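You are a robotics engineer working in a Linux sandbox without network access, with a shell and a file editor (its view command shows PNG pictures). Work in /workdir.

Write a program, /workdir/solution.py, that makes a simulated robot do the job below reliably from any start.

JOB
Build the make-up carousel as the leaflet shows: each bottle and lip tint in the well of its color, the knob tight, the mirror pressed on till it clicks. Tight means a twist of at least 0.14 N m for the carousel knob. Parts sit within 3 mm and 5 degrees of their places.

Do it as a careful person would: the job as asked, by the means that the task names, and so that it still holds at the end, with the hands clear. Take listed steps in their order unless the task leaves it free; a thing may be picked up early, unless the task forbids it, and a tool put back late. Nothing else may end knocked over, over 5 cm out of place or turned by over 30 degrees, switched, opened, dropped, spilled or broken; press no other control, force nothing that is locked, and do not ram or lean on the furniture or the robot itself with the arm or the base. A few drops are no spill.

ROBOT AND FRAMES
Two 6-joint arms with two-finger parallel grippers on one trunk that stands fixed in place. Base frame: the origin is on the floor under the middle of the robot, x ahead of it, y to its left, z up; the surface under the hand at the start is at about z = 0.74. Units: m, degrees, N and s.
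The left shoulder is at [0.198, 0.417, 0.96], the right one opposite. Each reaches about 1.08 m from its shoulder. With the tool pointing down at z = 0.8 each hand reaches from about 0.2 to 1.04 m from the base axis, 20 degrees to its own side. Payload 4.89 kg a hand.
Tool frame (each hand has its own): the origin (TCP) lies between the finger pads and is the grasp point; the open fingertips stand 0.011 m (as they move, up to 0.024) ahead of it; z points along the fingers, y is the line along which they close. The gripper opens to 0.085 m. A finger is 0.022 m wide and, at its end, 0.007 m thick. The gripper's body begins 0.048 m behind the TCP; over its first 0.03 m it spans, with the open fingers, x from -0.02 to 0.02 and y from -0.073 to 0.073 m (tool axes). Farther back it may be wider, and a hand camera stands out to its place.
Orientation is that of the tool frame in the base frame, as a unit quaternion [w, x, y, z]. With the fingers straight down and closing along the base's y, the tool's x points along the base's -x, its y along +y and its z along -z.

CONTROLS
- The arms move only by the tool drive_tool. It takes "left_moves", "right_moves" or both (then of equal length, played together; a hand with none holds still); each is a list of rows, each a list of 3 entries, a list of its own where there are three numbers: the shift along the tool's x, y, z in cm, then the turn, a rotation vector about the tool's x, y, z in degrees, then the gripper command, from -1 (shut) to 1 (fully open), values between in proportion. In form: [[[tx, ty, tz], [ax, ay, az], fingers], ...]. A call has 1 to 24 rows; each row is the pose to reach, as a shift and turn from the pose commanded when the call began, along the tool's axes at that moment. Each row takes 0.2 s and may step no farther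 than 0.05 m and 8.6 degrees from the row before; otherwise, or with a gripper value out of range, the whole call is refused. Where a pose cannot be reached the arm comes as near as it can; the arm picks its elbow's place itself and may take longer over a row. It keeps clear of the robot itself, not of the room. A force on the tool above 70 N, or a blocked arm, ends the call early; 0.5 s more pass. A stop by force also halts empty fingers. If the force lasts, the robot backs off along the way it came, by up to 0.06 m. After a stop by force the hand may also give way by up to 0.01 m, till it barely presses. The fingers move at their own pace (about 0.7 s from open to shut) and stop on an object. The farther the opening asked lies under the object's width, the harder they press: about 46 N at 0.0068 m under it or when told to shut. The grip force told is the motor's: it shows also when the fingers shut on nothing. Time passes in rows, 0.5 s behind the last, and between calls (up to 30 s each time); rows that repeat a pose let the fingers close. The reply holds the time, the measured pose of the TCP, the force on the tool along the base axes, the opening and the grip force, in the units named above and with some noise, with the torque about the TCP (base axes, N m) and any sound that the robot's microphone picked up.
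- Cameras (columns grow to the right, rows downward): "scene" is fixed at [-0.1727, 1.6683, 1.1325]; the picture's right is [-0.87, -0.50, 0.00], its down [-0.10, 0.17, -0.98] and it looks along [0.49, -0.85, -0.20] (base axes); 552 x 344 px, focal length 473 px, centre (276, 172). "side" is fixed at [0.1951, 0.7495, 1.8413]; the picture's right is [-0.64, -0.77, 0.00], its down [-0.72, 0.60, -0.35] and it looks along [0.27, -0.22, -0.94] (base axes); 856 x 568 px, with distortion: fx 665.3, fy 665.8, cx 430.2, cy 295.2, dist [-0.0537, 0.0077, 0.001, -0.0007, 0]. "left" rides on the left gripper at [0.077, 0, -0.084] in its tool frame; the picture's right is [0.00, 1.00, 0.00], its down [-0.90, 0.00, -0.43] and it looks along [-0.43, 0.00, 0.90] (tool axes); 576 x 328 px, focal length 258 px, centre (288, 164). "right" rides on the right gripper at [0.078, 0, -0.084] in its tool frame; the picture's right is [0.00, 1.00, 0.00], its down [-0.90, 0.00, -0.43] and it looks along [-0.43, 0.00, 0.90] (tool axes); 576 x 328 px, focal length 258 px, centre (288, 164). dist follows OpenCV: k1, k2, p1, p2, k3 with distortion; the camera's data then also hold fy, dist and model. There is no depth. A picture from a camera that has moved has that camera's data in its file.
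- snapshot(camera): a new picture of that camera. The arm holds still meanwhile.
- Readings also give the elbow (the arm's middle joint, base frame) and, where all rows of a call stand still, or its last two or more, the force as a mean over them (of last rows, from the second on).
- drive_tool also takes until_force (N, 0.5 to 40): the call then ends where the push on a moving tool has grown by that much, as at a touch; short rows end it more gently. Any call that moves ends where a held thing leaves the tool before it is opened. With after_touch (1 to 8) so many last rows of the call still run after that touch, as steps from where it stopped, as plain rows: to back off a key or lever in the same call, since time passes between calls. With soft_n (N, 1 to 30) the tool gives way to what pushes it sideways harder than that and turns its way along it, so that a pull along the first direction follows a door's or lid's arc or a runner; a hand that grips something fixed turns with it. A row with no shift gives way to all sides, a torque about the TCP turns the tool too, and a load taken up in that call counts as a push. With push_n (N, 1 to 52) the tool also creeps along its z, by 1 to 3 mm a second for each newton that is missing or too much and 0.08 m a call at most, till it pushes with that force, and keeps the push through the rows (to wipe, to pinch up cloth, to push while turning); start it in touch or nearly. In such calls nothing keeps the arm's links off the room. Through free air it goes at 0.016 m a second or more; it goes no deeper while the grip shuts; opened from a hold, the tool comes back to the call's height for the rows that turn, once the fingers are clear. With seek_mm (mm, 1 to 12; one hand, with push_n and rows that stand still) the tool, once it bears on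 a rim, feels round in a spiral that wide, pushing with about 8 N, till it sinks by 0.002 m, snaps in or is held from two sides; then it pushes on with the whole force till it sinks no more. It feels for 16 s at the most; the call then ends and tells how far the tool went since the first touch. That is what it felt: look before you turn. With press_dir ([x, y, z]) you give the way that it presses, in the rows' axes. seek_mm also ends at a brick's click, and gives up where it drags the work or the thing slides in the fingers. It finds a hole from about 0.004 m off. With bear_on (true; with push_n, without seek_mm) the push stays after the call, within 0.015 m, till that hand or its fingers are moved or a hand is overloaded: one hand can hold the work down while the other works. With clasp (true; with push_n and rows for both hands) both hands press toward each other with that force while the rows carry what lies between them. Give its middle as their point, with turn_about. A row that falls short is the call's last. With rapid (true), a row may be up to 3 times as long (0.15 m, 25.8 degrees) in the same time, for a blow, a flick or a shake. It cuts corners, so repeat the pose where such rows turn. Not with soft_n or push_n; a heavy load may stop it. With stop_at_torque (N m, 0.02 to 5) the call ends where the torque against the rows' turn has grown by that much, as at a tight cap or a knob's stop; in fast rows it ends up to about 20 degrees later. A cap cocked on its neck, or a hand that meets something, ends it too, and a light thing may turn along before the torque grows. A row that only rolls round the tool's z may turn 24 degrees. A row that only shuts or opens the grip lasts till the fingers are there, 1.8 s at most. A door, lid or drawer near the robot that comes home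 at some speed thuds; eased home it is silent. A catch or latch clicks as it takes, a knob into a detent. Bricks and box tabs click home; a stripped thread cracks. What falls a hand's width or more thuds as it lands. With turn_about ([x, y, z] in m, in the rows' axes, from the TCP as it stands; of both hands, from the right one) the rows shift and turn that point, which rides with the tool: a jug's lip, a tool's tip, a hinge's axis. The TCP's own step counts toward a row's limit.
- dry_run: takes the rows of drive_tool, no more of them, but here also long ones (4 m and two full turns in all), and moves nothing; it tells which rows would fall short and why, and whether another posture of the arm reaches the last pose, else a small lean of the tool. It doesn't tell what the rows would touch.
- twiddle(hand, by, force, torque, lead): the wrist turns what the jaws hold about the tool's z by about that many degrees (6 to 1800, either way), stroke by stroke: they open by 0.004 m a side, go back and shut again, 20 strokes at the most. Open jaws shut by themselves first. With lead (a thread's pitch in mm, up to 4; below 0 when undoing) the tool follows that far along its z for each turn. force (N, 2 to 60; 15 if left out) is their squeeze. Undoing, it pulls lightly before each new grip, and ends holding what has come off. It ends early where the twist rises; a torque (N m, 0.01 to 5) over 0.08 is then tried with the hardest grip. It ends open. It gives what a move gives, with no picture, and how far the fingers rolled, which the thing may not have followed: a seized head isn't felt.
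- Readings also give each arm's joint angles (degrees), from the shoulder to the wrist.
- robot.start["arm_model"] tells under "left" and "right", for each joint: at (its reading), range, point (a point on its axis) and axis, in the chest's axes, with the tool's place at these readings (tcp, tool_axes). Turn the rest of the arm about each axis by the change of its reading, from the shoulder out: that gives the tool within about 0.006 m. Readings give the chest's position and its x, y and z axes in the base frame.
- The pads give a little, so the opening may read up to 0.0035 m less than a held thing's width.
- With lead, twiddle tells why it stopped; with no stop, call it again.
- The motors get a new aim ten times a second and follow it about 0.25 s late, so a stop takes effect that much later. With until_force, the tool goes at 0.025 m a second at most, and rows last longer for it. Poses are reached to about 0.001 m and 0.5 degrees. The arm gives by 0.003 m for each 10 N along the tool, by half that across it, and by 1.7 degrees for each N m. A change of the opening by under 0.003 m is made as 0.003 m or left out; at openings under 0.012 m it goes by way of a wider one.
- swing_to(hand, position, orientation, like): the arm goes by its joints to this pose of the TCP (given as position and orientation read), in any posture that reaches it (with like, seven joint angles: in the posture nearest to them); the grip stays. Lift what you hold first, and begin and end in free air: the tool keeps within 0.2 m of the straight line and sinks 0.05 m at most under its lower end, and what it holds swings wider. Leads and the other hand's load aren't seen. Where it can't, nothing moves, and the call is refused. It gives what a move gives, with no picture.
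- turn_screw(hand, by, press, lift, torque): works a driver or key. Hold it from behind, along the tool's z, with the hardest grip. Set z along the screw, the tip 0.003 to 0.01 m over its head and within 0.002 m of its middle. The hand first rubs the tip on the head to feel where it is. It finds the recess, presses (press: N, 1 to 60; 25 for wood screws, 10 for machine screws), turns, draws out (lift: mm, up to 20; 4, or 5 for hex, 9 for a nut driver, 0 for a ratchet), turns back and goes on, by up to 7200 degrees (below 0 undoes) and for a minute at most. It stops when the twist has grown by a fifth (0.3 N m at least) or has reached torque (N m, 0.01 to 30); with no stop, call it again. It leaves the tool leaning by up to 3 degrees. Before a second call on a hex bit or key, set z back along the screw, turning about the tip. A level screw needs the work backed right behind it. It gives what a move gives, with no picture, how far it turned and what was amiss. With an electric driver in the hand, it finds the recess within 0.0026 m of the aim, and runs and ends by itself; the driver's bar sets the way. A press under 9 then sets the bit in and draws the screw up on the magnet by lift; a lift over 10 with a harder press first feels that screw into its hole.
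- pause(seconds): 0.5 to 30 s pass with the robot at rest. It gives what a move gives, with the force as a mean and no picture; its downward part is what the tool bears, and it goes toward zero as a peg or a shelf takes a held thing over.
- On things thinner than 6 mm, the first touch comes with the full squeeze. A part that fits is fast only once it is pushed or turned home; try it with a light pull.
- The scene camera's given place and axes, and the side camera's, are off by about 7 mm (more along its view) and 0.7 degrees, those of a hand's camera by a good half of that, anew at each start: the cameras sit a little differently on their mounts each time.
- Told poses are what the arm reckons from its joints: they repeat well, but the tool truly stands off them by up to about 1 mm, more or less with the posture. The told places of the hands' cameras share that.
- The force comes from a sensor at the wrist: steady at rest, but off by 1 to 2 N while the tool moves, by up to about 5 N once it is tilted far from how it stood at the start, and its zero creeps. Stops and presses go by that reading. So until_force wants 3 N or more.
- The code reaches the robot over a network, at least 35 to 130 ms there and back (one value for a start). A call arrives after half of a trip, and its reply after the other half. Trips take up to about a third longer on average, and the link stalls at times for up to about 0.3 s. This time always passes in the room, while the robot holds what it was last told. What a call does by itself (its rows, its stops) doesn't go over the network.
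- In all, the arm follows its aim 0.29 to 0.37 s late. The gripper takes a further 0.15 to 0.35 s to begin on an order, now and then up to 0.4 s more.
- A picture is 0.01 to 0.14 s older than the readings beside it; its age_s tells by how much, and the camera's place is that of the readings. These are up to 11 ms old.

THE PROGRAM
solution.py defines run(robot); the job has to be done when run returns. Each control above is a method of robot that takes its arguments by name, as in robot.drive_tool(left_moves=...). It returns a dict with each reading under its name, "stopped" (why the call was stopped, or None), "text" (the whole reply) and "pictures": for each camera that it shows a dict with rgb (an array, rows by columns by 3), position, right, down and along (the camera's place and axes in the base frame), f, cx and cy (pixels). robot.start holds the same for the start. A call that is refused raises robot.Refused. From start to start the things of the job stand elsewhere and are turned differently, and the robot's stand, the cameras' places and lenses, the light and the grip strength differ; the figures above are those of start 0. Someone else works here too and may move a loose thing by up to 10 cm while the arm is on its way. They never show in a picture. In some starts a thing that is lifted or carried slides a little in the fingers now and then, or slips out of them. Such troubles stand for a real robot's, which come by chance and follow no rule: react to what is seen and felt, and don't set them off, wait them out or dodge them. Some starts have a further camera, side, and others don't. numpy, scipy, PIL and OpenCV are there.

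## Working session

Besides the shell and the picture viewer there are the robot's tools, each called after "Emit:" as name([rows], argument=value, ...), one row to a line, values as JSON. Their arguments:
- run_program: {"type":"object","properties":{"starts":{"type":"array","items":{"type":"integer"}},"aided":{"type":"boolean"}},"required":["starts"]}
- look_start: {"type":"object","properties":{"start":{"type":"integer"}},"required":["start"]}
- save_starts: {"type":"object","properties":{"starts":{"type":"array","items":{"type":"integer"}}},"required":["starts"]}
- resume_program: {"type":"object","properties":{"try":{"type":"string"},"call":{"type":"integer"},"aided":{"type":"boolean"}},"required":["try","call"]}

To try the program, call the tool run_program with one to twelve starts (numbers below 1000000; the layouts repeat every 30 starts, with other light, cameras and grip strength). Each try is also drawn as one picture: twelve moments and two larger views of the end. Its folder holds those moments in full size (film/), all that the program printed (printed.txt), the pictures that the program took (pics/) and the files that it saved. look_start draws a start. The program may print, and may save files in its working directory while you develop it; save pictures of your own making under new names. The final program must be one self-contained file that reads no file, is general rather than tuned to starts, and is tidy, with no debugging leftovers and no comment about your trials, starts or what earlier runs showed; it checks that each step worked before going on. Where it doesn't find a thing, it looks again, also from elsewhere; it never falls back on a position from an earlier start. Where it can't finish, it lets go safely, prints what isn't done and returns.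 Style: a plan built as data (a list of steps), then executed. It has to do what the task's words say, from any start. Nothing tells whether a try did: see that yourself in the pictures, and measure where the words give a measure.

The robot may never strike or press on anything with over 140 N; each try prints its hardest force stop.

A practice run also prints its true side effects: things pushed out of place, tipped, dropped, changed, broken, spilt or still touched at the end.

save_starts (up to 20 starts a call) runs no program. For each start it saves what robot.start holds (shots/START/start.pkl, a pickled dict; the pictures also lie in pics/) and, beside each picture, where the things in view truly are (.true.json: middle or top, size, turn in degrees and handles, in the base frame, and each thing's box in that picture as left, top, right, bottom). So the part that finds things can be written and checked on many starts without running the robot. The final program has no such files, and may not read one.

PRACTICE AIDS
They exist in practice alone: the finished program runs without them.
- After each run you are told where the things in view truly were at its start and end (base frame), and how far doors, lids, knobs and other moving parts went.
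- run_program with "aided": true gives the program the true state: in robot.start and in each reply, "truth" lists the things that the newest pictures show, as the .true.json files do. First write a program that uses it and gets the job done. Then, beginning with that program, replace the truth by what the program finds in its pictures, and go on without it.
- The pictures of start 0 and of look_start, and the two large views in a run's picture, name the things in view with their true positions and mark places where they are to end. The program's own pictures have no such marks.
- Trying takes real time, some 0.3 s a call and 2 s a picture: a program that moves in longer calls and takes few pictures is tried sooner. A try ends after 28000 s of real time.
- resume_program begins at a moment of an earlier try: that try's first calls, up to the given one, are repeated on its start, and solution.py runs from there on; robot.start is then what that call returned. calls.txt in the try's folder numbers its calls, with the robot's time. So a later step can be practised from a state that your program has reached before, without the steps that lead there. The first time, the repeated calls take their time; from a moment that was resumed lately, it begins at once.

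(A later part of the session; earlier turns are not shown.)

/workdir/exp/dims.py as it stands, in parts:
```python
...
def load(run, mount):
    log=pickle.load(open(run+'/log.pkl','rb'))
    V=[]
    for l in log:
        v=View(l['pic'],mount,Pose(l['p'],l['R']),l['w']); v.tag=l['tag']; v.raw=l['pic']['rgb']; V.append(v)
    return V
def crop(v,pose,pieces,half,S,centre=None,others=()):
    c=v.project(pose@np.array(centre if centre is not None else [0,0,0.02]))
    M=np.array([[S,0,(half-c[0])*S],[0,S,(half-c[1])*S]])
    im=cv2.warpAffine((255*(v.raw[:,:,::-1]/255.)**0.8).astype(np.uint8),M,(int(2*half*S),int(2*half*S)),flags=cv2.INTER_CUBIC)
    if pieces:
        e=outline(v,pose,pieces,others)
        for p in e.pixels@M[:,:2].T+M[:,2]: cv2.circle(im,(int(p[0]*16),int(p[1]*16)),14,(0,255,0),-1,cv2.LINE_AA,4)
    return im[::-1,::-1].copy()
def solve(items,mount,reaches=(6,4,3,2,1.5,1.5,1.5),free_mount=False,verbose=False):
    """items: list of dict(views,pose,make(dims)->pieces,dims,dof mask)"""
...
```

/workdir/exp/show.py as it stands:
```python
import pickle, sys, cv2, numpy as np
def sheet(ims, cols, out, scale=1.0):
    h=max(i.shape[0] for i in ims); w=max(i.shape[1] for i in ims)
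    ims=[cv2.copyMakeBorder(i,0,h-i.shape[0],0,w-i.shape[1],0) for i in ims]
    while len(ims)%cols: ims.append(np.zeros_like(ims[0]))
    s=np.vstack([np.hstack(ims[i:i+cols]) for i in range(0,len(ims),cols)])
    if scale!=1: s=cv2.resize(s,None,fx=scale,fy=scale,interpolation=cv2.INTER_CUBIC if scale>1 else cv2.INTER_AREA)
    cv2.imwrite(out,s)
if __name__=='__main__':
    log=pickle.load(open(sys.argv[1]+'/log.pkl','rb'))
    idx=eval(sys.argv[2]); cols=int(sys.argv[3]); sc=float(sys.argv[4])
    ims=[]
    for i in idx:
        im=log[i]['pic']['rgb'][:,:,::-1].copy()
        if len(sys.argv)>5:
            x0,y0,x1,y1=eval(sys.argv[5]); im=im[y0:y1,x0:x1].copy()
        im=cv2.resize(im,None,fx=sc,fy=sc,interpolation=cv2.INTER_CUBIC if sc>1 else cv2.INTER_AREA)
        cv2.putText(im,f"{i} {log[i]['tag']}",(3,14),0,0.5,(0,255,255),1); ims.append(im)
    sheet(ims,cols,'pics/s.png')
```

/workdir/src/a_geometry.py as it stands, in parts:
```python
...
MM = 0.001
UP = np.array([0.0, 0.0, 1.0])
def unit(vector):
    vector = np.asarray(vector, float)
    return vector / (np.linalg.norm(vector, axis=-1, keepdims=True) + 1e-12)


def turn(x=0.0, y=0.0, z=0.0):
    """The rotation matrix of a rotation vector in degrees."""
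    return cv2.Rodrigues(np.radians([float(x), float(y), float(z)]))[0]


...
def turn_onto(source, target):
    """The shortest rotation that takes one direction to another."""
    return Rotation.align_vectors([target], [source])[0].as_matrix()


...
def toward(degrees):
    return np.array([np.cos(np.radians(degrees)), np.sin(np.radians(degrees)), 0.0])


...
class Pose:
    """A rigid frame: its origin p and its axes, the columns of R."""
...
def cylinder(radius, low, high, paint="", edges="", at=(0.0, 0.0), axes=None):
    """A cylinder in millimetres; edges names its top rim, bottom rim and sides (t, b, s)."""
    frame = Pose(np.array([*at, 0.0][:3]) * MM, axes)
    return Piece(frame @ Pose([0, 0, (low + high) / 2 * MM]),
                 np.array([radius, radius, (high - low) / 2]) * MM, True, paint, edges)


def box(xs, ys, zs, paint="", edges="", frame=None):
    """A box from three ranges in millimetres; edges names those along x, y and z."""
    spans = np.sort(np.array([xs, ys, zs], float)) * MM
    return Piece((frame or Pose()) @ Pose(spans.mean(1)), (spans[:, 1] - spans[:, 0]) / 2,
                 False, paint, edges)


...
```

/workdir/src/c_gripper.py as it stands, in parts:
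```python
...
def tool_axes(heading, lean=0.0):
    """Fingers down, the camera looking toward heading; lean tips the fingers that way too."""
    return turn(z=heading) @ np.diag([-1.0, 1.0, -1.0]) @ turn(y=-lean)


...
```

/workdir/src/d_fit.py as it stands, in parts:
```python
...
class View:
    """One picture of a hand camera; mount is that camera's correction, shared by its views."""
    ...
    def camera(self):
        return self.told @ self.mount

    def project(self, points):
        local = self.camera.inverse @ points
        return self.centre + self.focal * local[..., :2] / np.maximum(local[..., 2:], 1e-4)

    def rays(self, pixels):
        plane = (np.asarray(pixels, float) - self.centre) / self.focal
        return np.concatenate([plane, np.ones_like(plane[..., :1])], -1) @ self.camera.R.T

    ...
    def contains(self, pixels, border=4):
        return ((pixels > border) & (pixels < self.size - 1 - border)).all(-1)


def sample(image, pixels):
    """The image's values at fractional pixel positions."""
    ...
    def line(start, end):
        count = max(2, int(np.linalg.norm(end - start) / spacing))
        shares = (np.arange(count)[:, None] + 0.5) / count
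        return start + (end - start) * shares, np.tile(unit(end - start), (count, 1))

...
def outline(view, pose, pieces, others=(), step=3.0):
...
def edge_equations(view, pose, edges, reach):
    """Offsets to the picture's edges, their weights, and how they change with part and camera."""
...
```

View /workdir/pics/s.png

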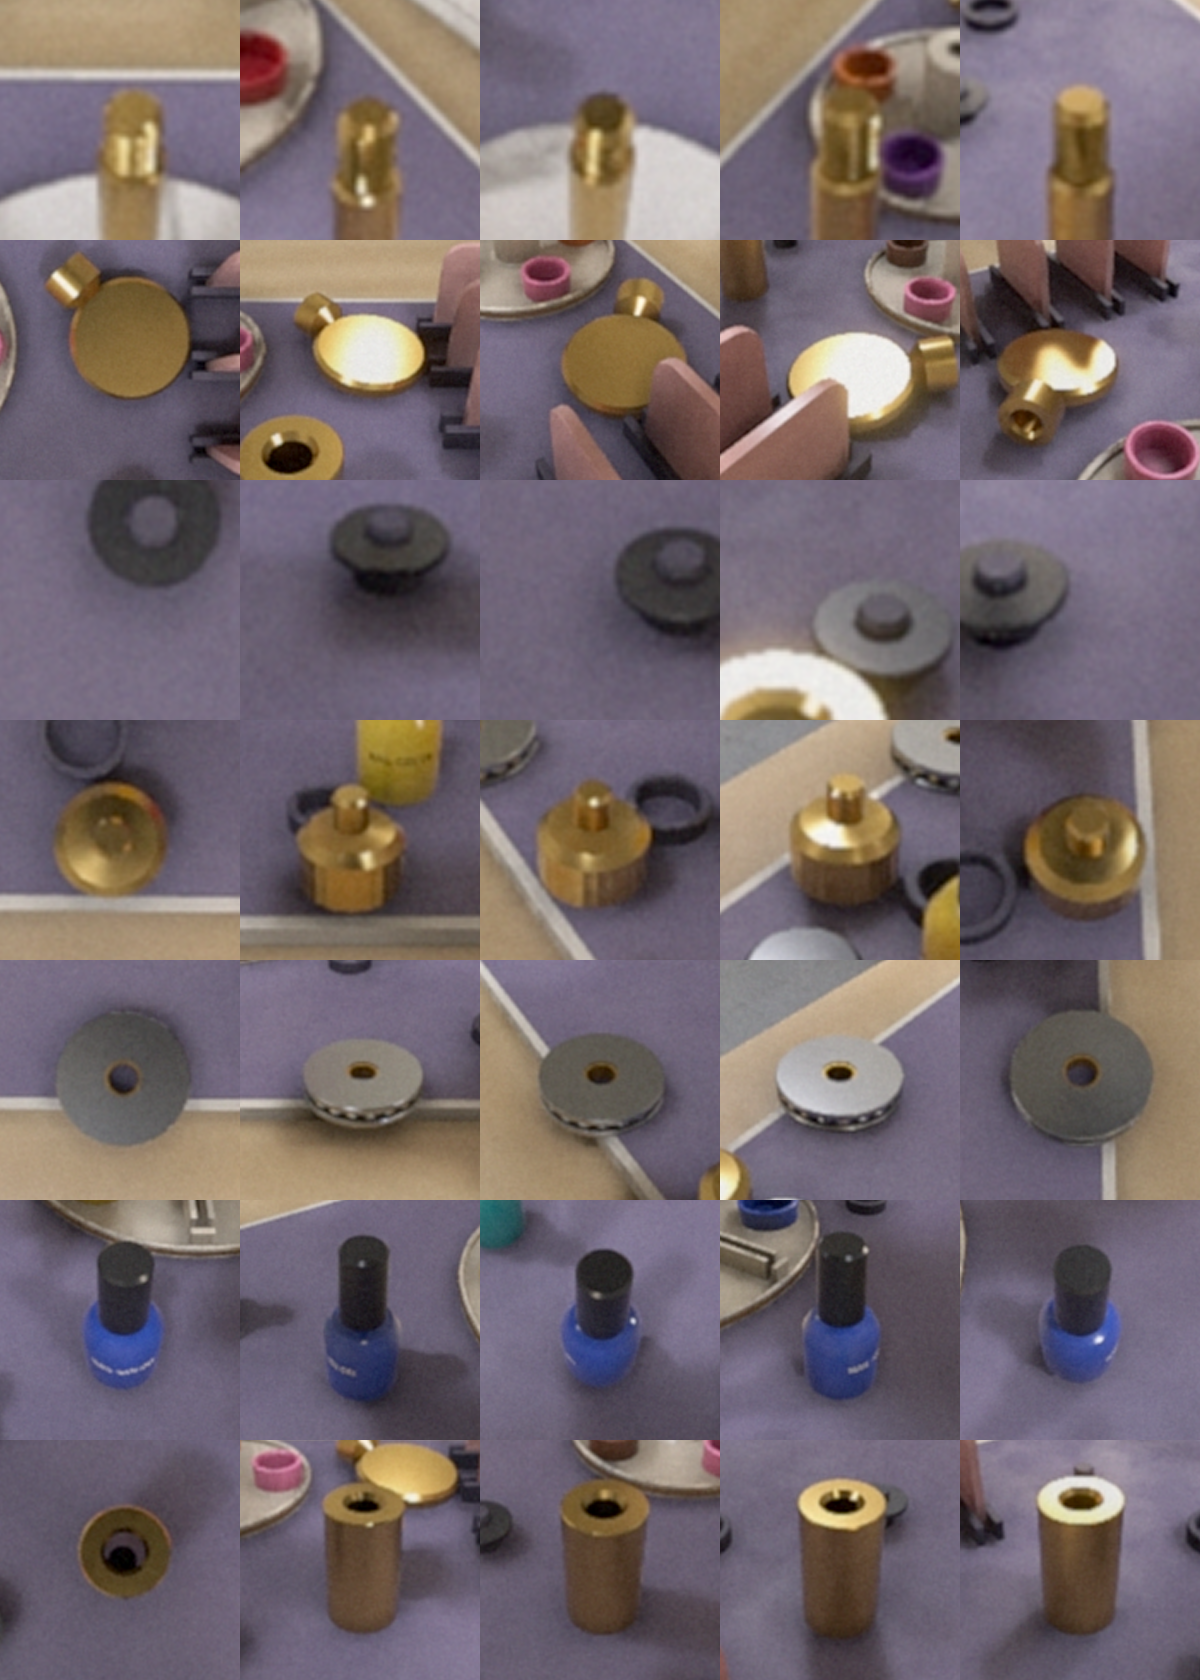

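```bash
cd /workdir; cat > exp/d3.py <<'EOF'
from dims import *
mount=Pose(*pickle.load(open('pics/mount.pkl','rb'))); V=load('runs/006_start1',mount)
u=toward(-135); w=toward(-45); o=np.array([0.774,0.16,0.748]); P=lambda a,b,z=0:o+u*a+w*b+UP*z
vs=lambda *t:[v for v in V if v.tag in t]
def small(R=54,hub=13,H=38,at=38,wr=12,wt=14,pl=4,hole=5.6,wi=10):
    p=[cylinder(R,0,3,"cream",""),cylinder(hub,4,H,"cream","ts"),cylinder(hole,H,H+0.01,"","t")]
    for i in range(4):
        a=toward(90*i)[:2]*at; p+=[cylinder(wr,pl,wt,'',"tbs",a),cylinder(wi,wt,wt+.01,'','t',a)]
    return p
def large(hub,H,at,wr,wt,pl,hole,wi):
    p=[cylinder(92,0,3,"cream",""),cylinder(hub,4,H,"cream","ts"),cylinder(hole,H,H+0.01,"","t")]
    for i in range(4):
        a=toward(45+90*i)[:2]*at; p+=[cylinder(wr,pl,wt,'',"tbs",a),cylinder(wi,wt,wt+.01,'','t',a)]
    return p
Z=[.003,.003,1e-6,1e-4,1e-4,10]
I=[dict(name='small',views=vs('small'),pose=Pose([0.682,-0.003,0.748],turn(z=-135)),make=small,dims=dict(hub=12.6,H=38,at=37.7,wr=11.5,wt=16,hole=5.,pl=5,wi=9.7),sig=Z),
 dict(name='large',views=vs('large'),pose=Pose([0.95,0.315,0.748],turn(z=-135)),make=large,dims=dict(hub=11.5,H=34,at=63,wr=16.5,wt=15,hole=5.,pl=5,wi=14.7),sig=Z),
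 dict(name='foot',views=vs('post','foot'),pose=Pose(o),make=lambda R,h,r,s,rt,H:[cylinder(R,0,h,'','tb'),cylinder(r,h,s,'','st'),cylinder(rt,s,H,'','st')],dims=dict(R=70,h=16,r=4.3,s=149,rt=3.6,H=161),sig=Z),
 dict(name='bearing',views=vs('bearing'),pose=Pose([0.735,0.388,0.748]),make=lambda R,h,hole:[cylinder(R,0,h,'','tb'),cylinder(hole,h,h+.01,'','t')],dims=dict(R=24,h=9,hole=5),sig=Z),
 dict(name='spacer',views=vs('spacer'),pose=Pose([0.561,0.006,0.748]),make=lambda R,h,hole:[cylinder(R,0,h,'','tbs'),cylinder(hole,h,h+.01,'','t')],dims=dict(R=13,h=46,hole=6.5),sig=Z),
 dict(name='blue',views=vs('blue'),pose=Pose([0.876,0.439,0.748]),make=lambda R,b,h,r,c,H:[cylinder(R,b,h,'','bs'),cylinder(r,c,H,'','tbs')],dims=dict(R=12.5,b=2,h=28,r=7.5,c=37,H=62),sig=Z),
 dict(name='pink',views=vs('pink'),pose=Pose([0.387,0.017,0.748]),make=lambda R,h,r,H:[cylinder(R,0,h,'','bs'),cylinder(r,h,H,'','tbs')],dims=dict(R=8.5,h=24,r=9,H=66),sig=Z),
 dict(name='divider',views=vs('divider'),pose=Pose([0.509,-0.064,0.748],turn(z=-135)),make=lambda a,t,H:[box((-a+5,a-5),(-t,t),(H-1,H),'','x'),box((-a,a),(-t,t),(12,H-5),'','z')],dims=dict(a=28,t=2,H=50),sig=Z),
]
def tri(tag,pix):
    A=np.zeros((3,3)); b=np.zeros(3)
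    for v,p in pix:
        d=unit(v.rays(p)); M=np.eye(3)-np.outer(d,d); A+=M; b+=M@v.camera.p
    return np.linalg.solve(A,b)
def px(tag,p,h,lst):
    W=vs(tag); W=[W[0],W[2],W[3],W[5],W[-1]]; out=[]
    for k,(x,y) in lst.items():
        c=W[k].project(np.array(p)+[0,0,0.02]); out.append((W[k],c-(np.array([x-240*k,y])-120)/(120/h)))
    return tri(tag,out)
wa=px('washer',P(.2,-.08,-.015),32,{0:(153,40),1:(388,42),2:(680,78),3:(883,128),4:(1000,88)})
kn=px('knob',P(-.058,-.18,-.005),45,{1:(350,76),2:(593,72),3:(845,64),4:(1086,108)})
mi=px('mirror',P(.28,.045,-.01),70,{0:(132,98),1:(369,108),2:(624,122),4:(1058,118)})
so=px('mirror',P(.28,.045,-.01),70,{0:(60,28),4:(1022,182)})
print(wa,kn,mi,so)
I+=[dict(name='washer',views=vs('washer'),pose=Pose([*wa[:2],0.748]),make=lambda R,h,r,H,t:[cylinder(R,t,h,'','tb'),cylinder(r,h,H,'','tb')],dims=dict(R=10,t=wa[2]*1000-748-4.5,h=wa[2]*1000-748-3,r=4,H=wa[2]*1000-748),sig=Z),
 dict(name='knob',views=vs('knob'),pose=Pose([*kn[:2],0.748]),make=lambda R,h,r2,h2,r,H:[cylinder(R,0,h,'','tbs'),cylinder(r2,h,h2,'','t'),cylinder(r,h2,H,'','ts')],dims=dict(R=15,h=15,r2=12,h2=18,r=4.3,H=kn[2]*1000-748),sig=Z),
 dict(name='mirror',views=vs('mirror'),pose=Pose(mi-[0,0,0.003],turn_onto([1,0,0],unit(so-mi+[0,0,0.003]))@np.eye(3)),make=lambda R,t,r,a,b,hole:[cylinder(R,-t,t,'','tb'),cylinder(r,a,b,'','tbs',axes=turn(y=90)),cylinder(hole,b,b+.01,'','t',axes=turn(y=90))],dims=dict(R=24,t=2.5,r=9,a=27,b=39,hole=5),sig=[.003,.003,.003,5,5,5])]
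d=unit(so-mi+[0,0,0.003]); y=unit(np.cross(UP,d)); I[-1]['pose'].R=np.array([d,y,np.cross(d,y)]).T
solve(I,mount,(4,3,2.5,2,2,1.5,1.5,1.5,1.5),True)
pickle.dump((mount.p,mount.R),open('pics/mount2.pkl','wb'))
pickle.dump([(it['name'],it['pose'].p,it['pose'].R,it['make'](**it['dims']) and it['dims']) for it in I],open('pics/items.pkl','wb'))
ims=[]
for it,h,cz in zip(I[1:],(135,32,60,60,70,70,80,32,45,70),(.01,.15,.005,.025,.03,.03,.025,.008,.015,0)):
    W=it['views']
    for v in [W[0],W[2],W[-2]]: ims.append(crop(v,it['pose'],it['make'](**it['dims']),h,125/h,[0,0,cz]))
sheet(ims,6,'pics/s.png')
EOF
time python3 exp/d3.py
```

```text
[0.5819865  0.06079012 0.76279754] [0.68936551 0.331302   0.77812737] [ 0.6103032  -0.07943598  0.75826278] [ 0.65241093 -0.07890891  0.76306413]
rms 0.282 10535 mount [2.26 0.27 4.4 ] [ 0.5   -0.014 -0.168]
small [ 0.681  -0.0032  0.748 ] tilt 0.0 yaw -135.0 {'hub': 12.83, 'H': 37.63, 'at': 37.84, 'wr': 11.91, 'wt': 15.94, 'hole': 5.24, 'pl': 5.38, 'wi': 9.37}
large [0.9504 0.3151 0.748 ] tilt 0.0 yaw -135.0 {'hub': 12.39, 'H': 33.42, 'at': 63.43, 'wr': 16.41, 'wt': 14.99, 'hole': 4.97, 'pl': 5.42, 'wi': 15.23}
foot [0.7729 0.1593 0.748 ] tilt 0.0 yaw -0.0 {'R': 69.92, 'h': 17.09, 'r': 4.66, 's': 147.84, 'rt': 3.85, 'H': 159.92}
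bearing [0.7344 0.3876 0.748 ] tilt 0.0 yaw 0.0 {'R': 23.7, 'h': 8.38, 'hole': 5.05}
spacer [0.5608 0.0053 0.748 ] tilt 0.0 yaw 0.0 {'R': 12.64, 'h': 45.87, 'hole': 6.68}
blue [0.8756 0.4384 0.748 ] tilt 0.0 yaw 0.0 {'R': 13.63, 'b': 1.87, 'h': 28.0, 'r': 7.82, 'c': 33.6, 'H': 60.79}
pink [0.3867 0.017  0.748 ] tilt 0.0 yaw -0.0 {'R': 8.51, 'h': 21.89, 'r': 8.96, 'H': 65.07}
divider [ 0.5084 -0.0638  0.748 ] tilt 0.0 yaw -135.1 {'a': 27.81, 't': 2.05, 'H': 49.92}
washer [0.5819 0.0607 0.748 ] tilt 0.0 yaw 0.0 {'R': 12.74, 't': 10.56, 'h': 10.55, 'r': 4.25, 'H': 14.68}
knob [0.689 0.331 0.748] tilt 0.0 yaw 0.0 {'R': 14.93, 'h': 15.74, 'r2': 11.97, 'h2': 19.23, 'r': 5.04, 'H': 28.98}
mirror [ 0.6103 -0.079   0.7567] tilt 7.3 yaw -0.2 {'R': 23.94, 't': 2.73, 'r': 9.44, 'a': 27.72, 'b': 40.91, 'hole': 4.41}
real	0m6.782s
user	0m10.107s
sys	0m0.356s
```

View /workdir/pics/s.png

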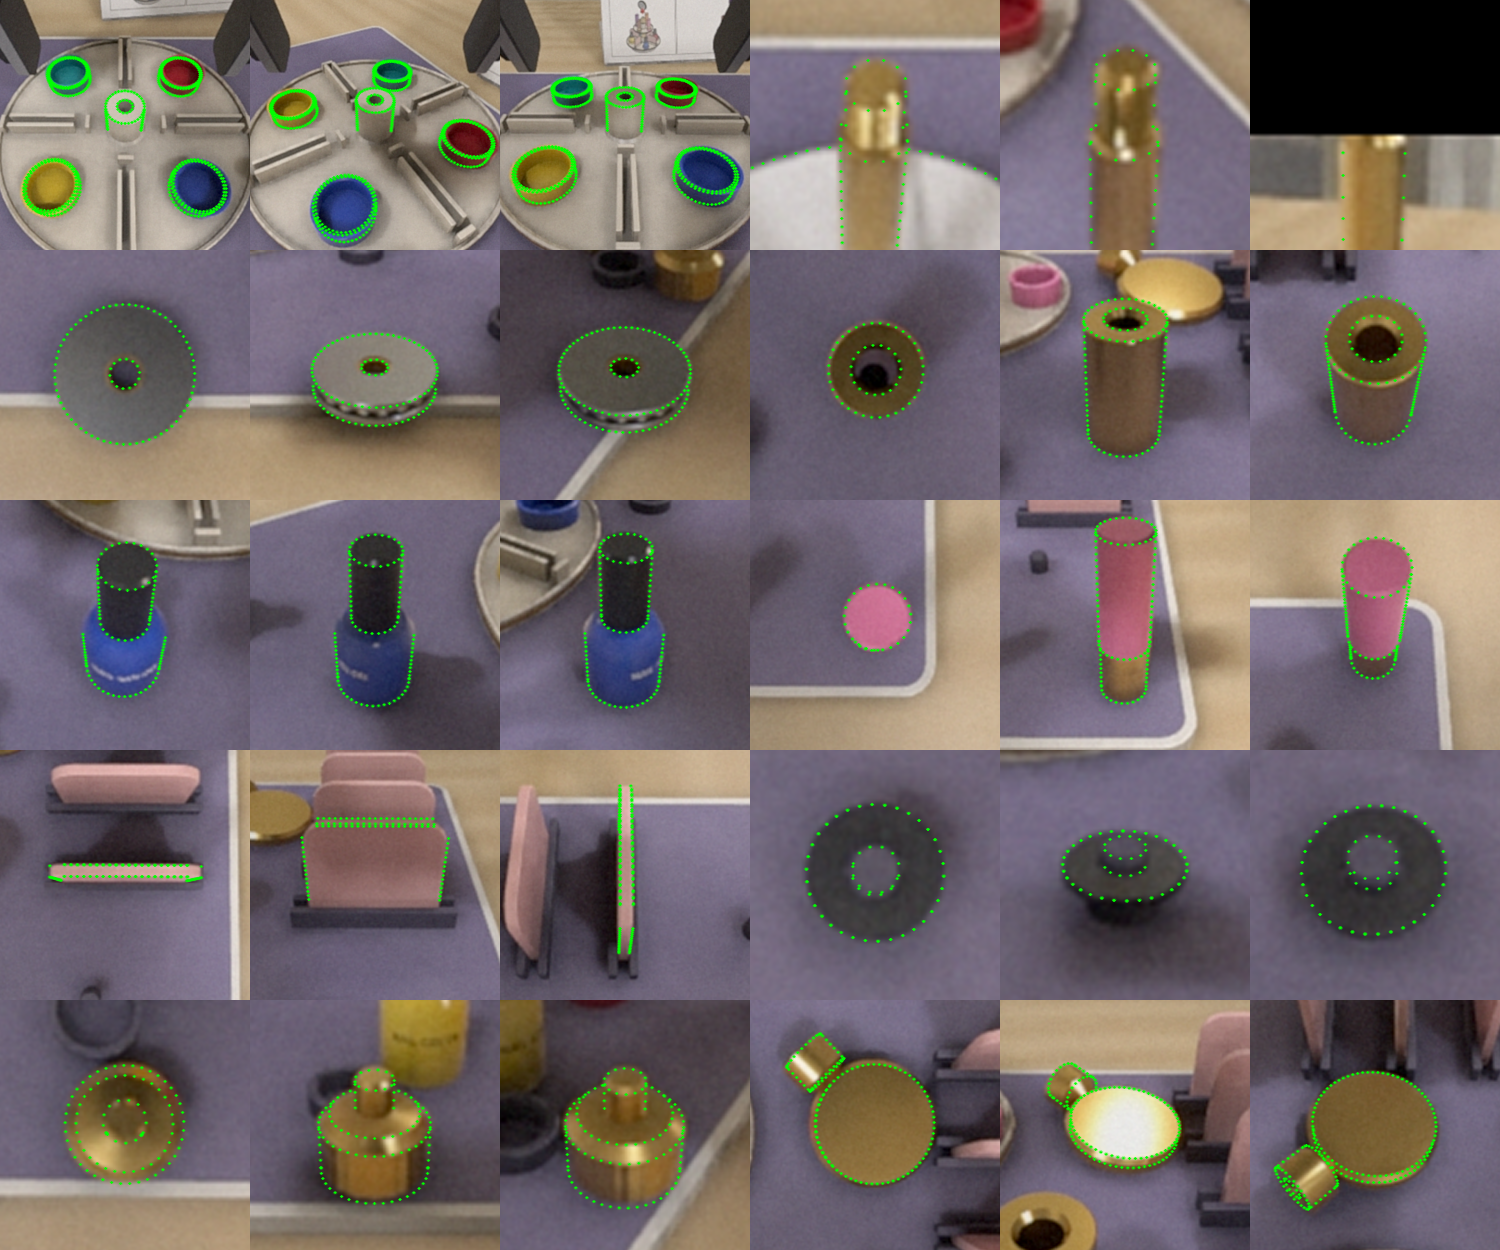

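```bash
cd /workdir
cat > exp/d4.py <<'EOF'
src=open('exp/d3.py').read().split('pickle.dump((mount.p')[0]; exec(src)
# lens check + per-view residual poses
rows=[];pv=[]
for it in I:
    for v in it['views']:
        e=outline(v,it['pose'],it['make'](**it['dims'])); off,w,bp,bc=edge_equations(v,it['pose'],e,1.5)
        rel=(e.pixels-v.centre); rad=(rel*e.normals).sum(1); r2=((rel/v.focal)**2).sum(1)
        rows.append(np.c_[bc,rad,rad*r2,off,w])
        J=e.normals; x=np.linalg.solve(J.T@(J*w[:,None]),J.T@(w*off)); pv.append(x)
    print(it['name'],np.round(pv[-len(it['views']):],2).tolist())
A=np.vstack(rows); J=A[:,:8]; w=A[:,9]; print(np.linalg.solve(J.T@(J*w[:,None]),J.T@(w*A[:,8])))
it=I[1]; ims=[]
for v in it['views']:
    for zz in (0.015,):
        g=np.stack(np.meshgrid(np.arange(-98,98,0.2),np.arange(-10,10,0.2)),-1)*MM
        for a in (0,90):
            pts=it['pose']@Pose(R=turn(z=a))@np.dstack([g,np.full(g.shape[:2],zz)])
            im=sample(v.raw[:,:,::-1].copy(),v.project(pts)).copy()
            for k in range(-90,91,10): cv2.line(im,(490+k*5,0),(490+k*5,8),(0,0,255),1)
            for k in (-5,0,5): cv2.line(im,(480,50+k*5),(500,50+k*5),(0,0,255),1)
            ims.append(im)
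sheet(ims,1,'pics/s.png',1.4)
def large2(a,b,si,so,top):
    return large(**it['dims'])[:0]+[box((a,b),(s*si,s*so),(top-.01,top),'','xy',Pose(R=turn(z=90*i))) for i in range(4) for s in (-1,1)]
for top in (13,15,17):
    solve([dict(name='slots',views=it['views'],pose=it['pose'],make=large2,dims=dict(a=31,b=80,si=2.5,so=5.5,top=top),sig=[1e-6]*3+[1e-4]*3)],mount,(3,2,2,1.5,1.5,1.5))
EOF
python3 exp/d4.py | tail -n +13 | cut -c1-220
```

```text
mirror [ 0.6103 -0.079   0.7567] tilt 7.3 yaw -0.2 {'R': 23.94, 't': 2.73, 'r': 9.44, 'a': 27.72, 'b': 40.91, 'hole': 4.41}
small [[-0.15, 0.04], [0.03, -0.09], [-0.06, 0.07], [0.02, -0.09], [0.0, 0.01], [0.02, -0.05], [-0.03, 0.02], [0.02, 0.19]]
large [[0.06, 0.05], [-0.01, 0.05], [-0.02, -0.02]]
foot [[0.02, -0.23], [0.03, 0.13], [-0.03, -0.2], [-0.06, 0.15], [0.01, -0.03], [-0.01, 0.02], [0.02, -0.03], [-0.09, 0.05], [-0.01, -0.06], [-0.04, -0.06], [-0.02, 0.01], [-0.02, 0.03], [0.09, -0.25], [-0.03, 0.08], [0.
bearing [[0.01, -0.11], [0.02, -0.13], [0.05, 0.16], [-0.06, -0.09], [-0.04, -0.08], [-0.06, 0.14], [0.2, 0.01], [0.0, 0.06]]
spacer [[-0.08, 0.08], [-0.15, 0.06], [0.0, -0.06], [-0.1, 0.02], [0.08, -0.03], [-0.06, -0.04], [0.08, 0.24], [0.0, -0.13], [-0.22, 0.27]]
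blue [[-0.02, -0.01], [0.01, 0.08], [0.04, 0.02], [0.02, -0.14], [-0.05, -0.07], [-0.05, 0.04], [0.03, -0.17]]
pink [[0.15, -0.12], [-0.14, 0.2], [-0.04, -0.01], [0.08, -0.01], [-0.04, 0.05], [-0.06, 0.11], [0.05, -0.04], [-0.08, -0.02], [-0.04, 0.28]]
divider [[0.08, 0.08], [0.03, 0.16], [0.07, -0.23], [-0.01, -0.15], [0.11, -0.66], [0.14, -0.0], [0.05, -0.18], [0.09, -0.11], [-0.12, -0.17]]
washer [[0.08, 0.04], [-0.07, -0.01], [0.03, 0.06], [0.26, -0.19], [0.05, -0.23], [-0.15, 0.05], [0.24, 0.01], [0.06, -0.14], [0.0, 0.16]]
knob [[0.03, 0.05], [0.05, -0.05], [0.06, 0.06], [-0.11, -0.11], [-0.1, -0.03], [0.02, 0.06], [-0.1, -0.01], [-0.04, 0.02]]
mirror [[0.12, 0.01], [-0.12, -0.1], [0.0, -0.06], [0.01, -0.11], [-0.04, 0.13], [-0.35, 0.09], [0.02, 0.18], [0.11, 0.08], [-0.02, -0.01]]
[ 1.35889478e-05 -7.25743050e-06  1.21643142e-04 -7.52492540e-04
 -3.38506202e-03 -1.66577072e-03 -5.26781453e-04  2.16886981e-04]
rms 0.272 754 mount [2.26 0.27 4.4 ] [ 0.5   -0.014 -0.168]
slots [0.9504 0.3151 0.748 ] tilt 0.0 yaw -135.0 {'a': 29.91, 'b': 79.84, 'si': 2.98, 'so': 4.64, 'top': 12.86}
rms 0.297 1154 mount [2.26 0.27 4.4 ] [ 0.5   -0.014 -0.168]
slots [0.9504 0.3151 0.748 ] tilt 0.0 yaw -135.0 {'a': 30.1, 'b': 79.07, 'si': 2.3, 'so': 5.27, 'top': 16.29}
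rms 0.307 1246 mount [2.26 0.27 4.4 ] [ 0.5   -0.014 -0.168]
slots [0.9504 0.3151 0.748 ] tilt 0.0 yaw -135.0 {'a': 30.28, 'b': 81.51, 'si': 2.31, 'so': 5.38, 'top': 16.45}
```

View /workdir/pics/s.png

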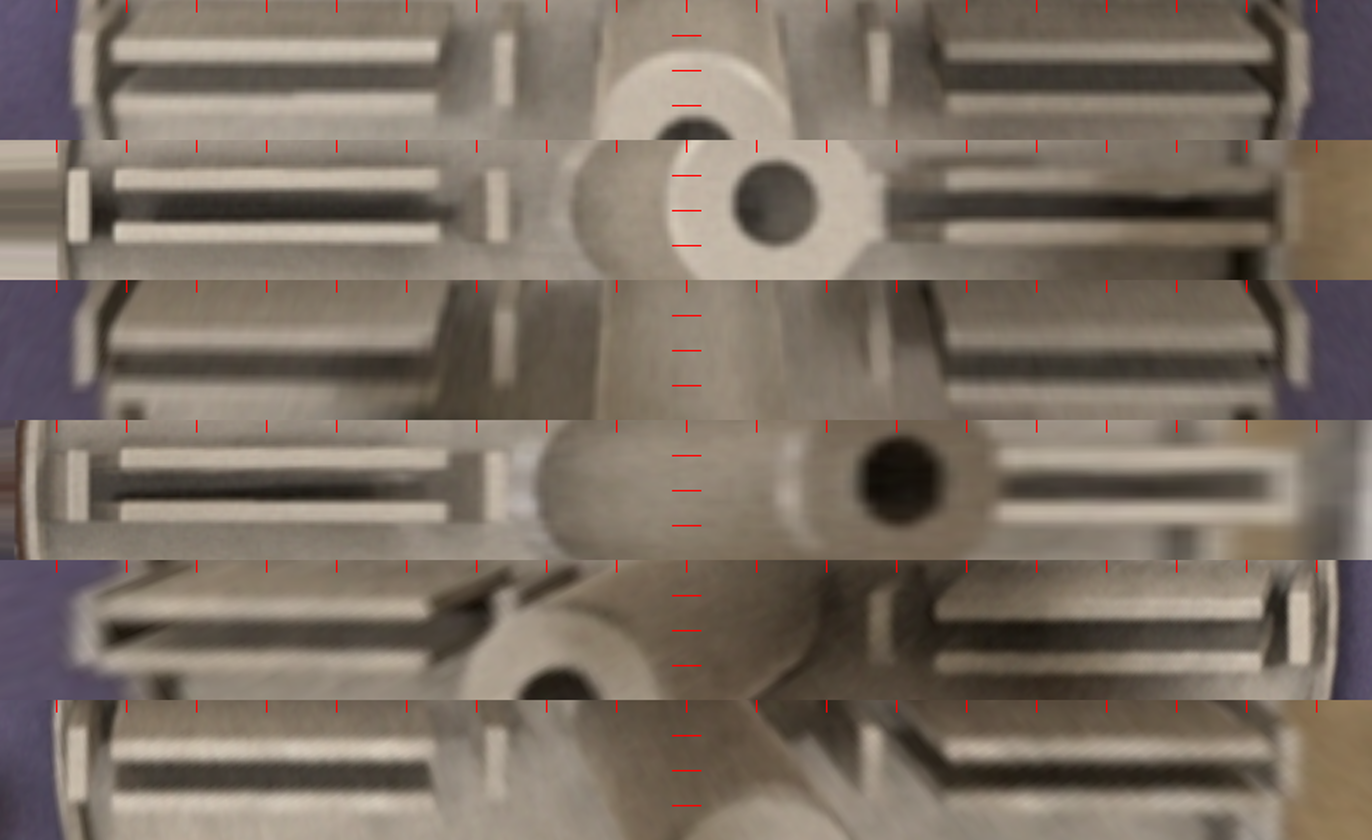

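```bash
cd /workdir
cat > exp/t1.py <<'EOF'
from dims import *
import json
def trayframe(s):
    T=json.load(open(f'shots/{s%30}/pics/000_scene.true.json'))['things']; div=[t for t in T if 'divider' in t['name']][0]
    a=div['yaw']; o=np.array(div['centre'])-0.345*toward(a)+0.029*toward(a+90); o[2]=0.748
    return Pose(o,turn(z=a))
if __name__=='__main__':
  ims=[]
  for s in range(30):
    d=pickle.load(open(f'shots/{s}/start.pkl','rb')); F=trayframe(s); out=[]
    for c in ('left','right'):
        v=View(d['pictures'][c],Pose(),Pose(d[c+'_position'],tool_axes(0)),0.085)
        g=np.stack(np.meshgrid(np.arange(-.38,.38,.004),np.arange(-.19,.09,.004)),-1); P=F@np.dstack([g,0*g[...,0]]); px=v.project(P)
        ok=v.contains(px)&(px[...,1]<200)
        if ok.sum()<500: continue
        col=sample(v.rgb,px)[ok]+2; uv=np.log(col[:,[0,2]]/col[:,1:2]); m=np.median(uv,0); near=np.linalg.norm(uv-m,axis=1)<0.15
        out.append('%s uv %.2f %.2f sd %.3f %.3f G %s'%(c[0],*m,*uv[near].std(0),np.percentile(col[near,1],[5,50,95]).astype(int)))
    if s%2==0: print(s,out)
  for s in (1,17,2,20,25,24):
    d=pickle.load(open(f'shots/{s}/start.pkl','rb')); F=trayframe(s); p=d['pictures']['side']
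    g=np.stack(np.meshgrid(np.arange(-.55,.6,.0015),np.arange(.3,-.3,-.0015)),-1); P=F@np.dstack([g,0*g[...,0]])
    R=np.array([p['right'],p['down'],p['along']]); px=cv2.projectPoints(((P-p['position'])@R.T).reshape(-1,3),np.zeros(3),np.zeros(3),np.array([[p['f'],0,p['cx']],[0,p['fy'],p['cy']],[0,0,1]]),p['dist'])[0].reshape(*g.shape)
    im=sample(p['rgb'][:,:,::-1].copy(),px).copy()
    for x in np.arange(-.5,.6,.1):
        for y in np.arange(-.2,.3,.1): cv2.circle(im,(int((x+.55)/.0015),int((.3-y)/.0015)),2,(0,255,0),-1)
    ims.append(im)
  sheet(ims,2,'pics/s.png')
EOF
python3 exp/t1.py
```

```text
0 ['l uv 0.09 0.23 sd 0.035 0.047 G [38 67 92]', 'r uv 0.10 0.20 sd 0.032 0.040 G [ 28  68 104]']
2 ['l uv 0.10 0.24 sd 0.017 0.030 G [ 61  88 104]', 'r uv 0.11 0.22 sd 0.018 0.030 G [ 65  92 108]']
4 ['l uv 0.14 0.19 sd 0.015 0.029 G [58 82 96]', 'r uv 0.13 0.21 sd 0.022 0.024 G [48 82 97]']
6 ['l uv 0.07 0.25 sd 0.015 0.024 G [ 76  99 137]', 'r uv 0.06 0.24 sd 0.022 0.026 G [ 59  95 133]']
8 ['l uv 0.12 0.24 sd 0.022 0.027 G [ 52  88 103]', 'r uv 0.13 0.24 sd 0.022 0.025 G [45 80 94]']
10 ['l uv 0.07 0.25 sd 0.019 0.023 G [ 70  97 108]', 'r uv 0.10 0.21 sd 0.023 0.030 G [ 55  95 109]']
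12 ['l uv 0.08 0.24 sd 0.015 0.023 G [ 74 103 134]', 'r uv 0.11 0.22 sd 0.022 0.024 G [ 57 105 131]']
14 ['l uv 0.13 0.20 sd 0.018 0.026 G [ 79 114 127]', 'r uv 0.09 0.22 sd 0.019 0.024 G [ 55  99 116]']
16 ['l uv 0.06 0.24 sd 0.023 0.032 G [50 78 94]', 'r uv 0.13 0.22 sd 0.045 0.038 G [18 86 94]']
18 ['l uv 0.11 0.24 sd 0.025 0.035 G [ 55 101 113]', 'r uv 0.22 0.15 sd 0.072 0.047 G [17 41 96]']
20 ['l uv 0.09 0.23 sd 0.018 0.027 G [ 53  95 111]', 'r uv 0.08 0.22 sd 0.023 0.027 G [ 48  92 116]']
22 ['l uv 0.10 0.20 sd 0.013 0.023 G [ 78 119 137]', 'r uv 0.14 0.18 sd 0.023 0.024 G [ 54  92 118]']
24 ['l uv 0.11 0.23 sd 0.021 0.026 G [44 79 94]', 'r uv 0.20 0.16 sd 0.033 0.031 G [ 28  96 106]']
26 ['l uv 0.15 0.19 sd 0.015 0.023 G [ 65  99 114]', 'r uv 0.15 0.16 sd 0.022 0.032 G [ 52  95 114]']
28 ['l uv 0.08 0.22 sd 0.016 0.030 G [53 80 98]', 'r uv 0.11 0.23 sd 0.018 0.025 G [ 59 103 123]']
```

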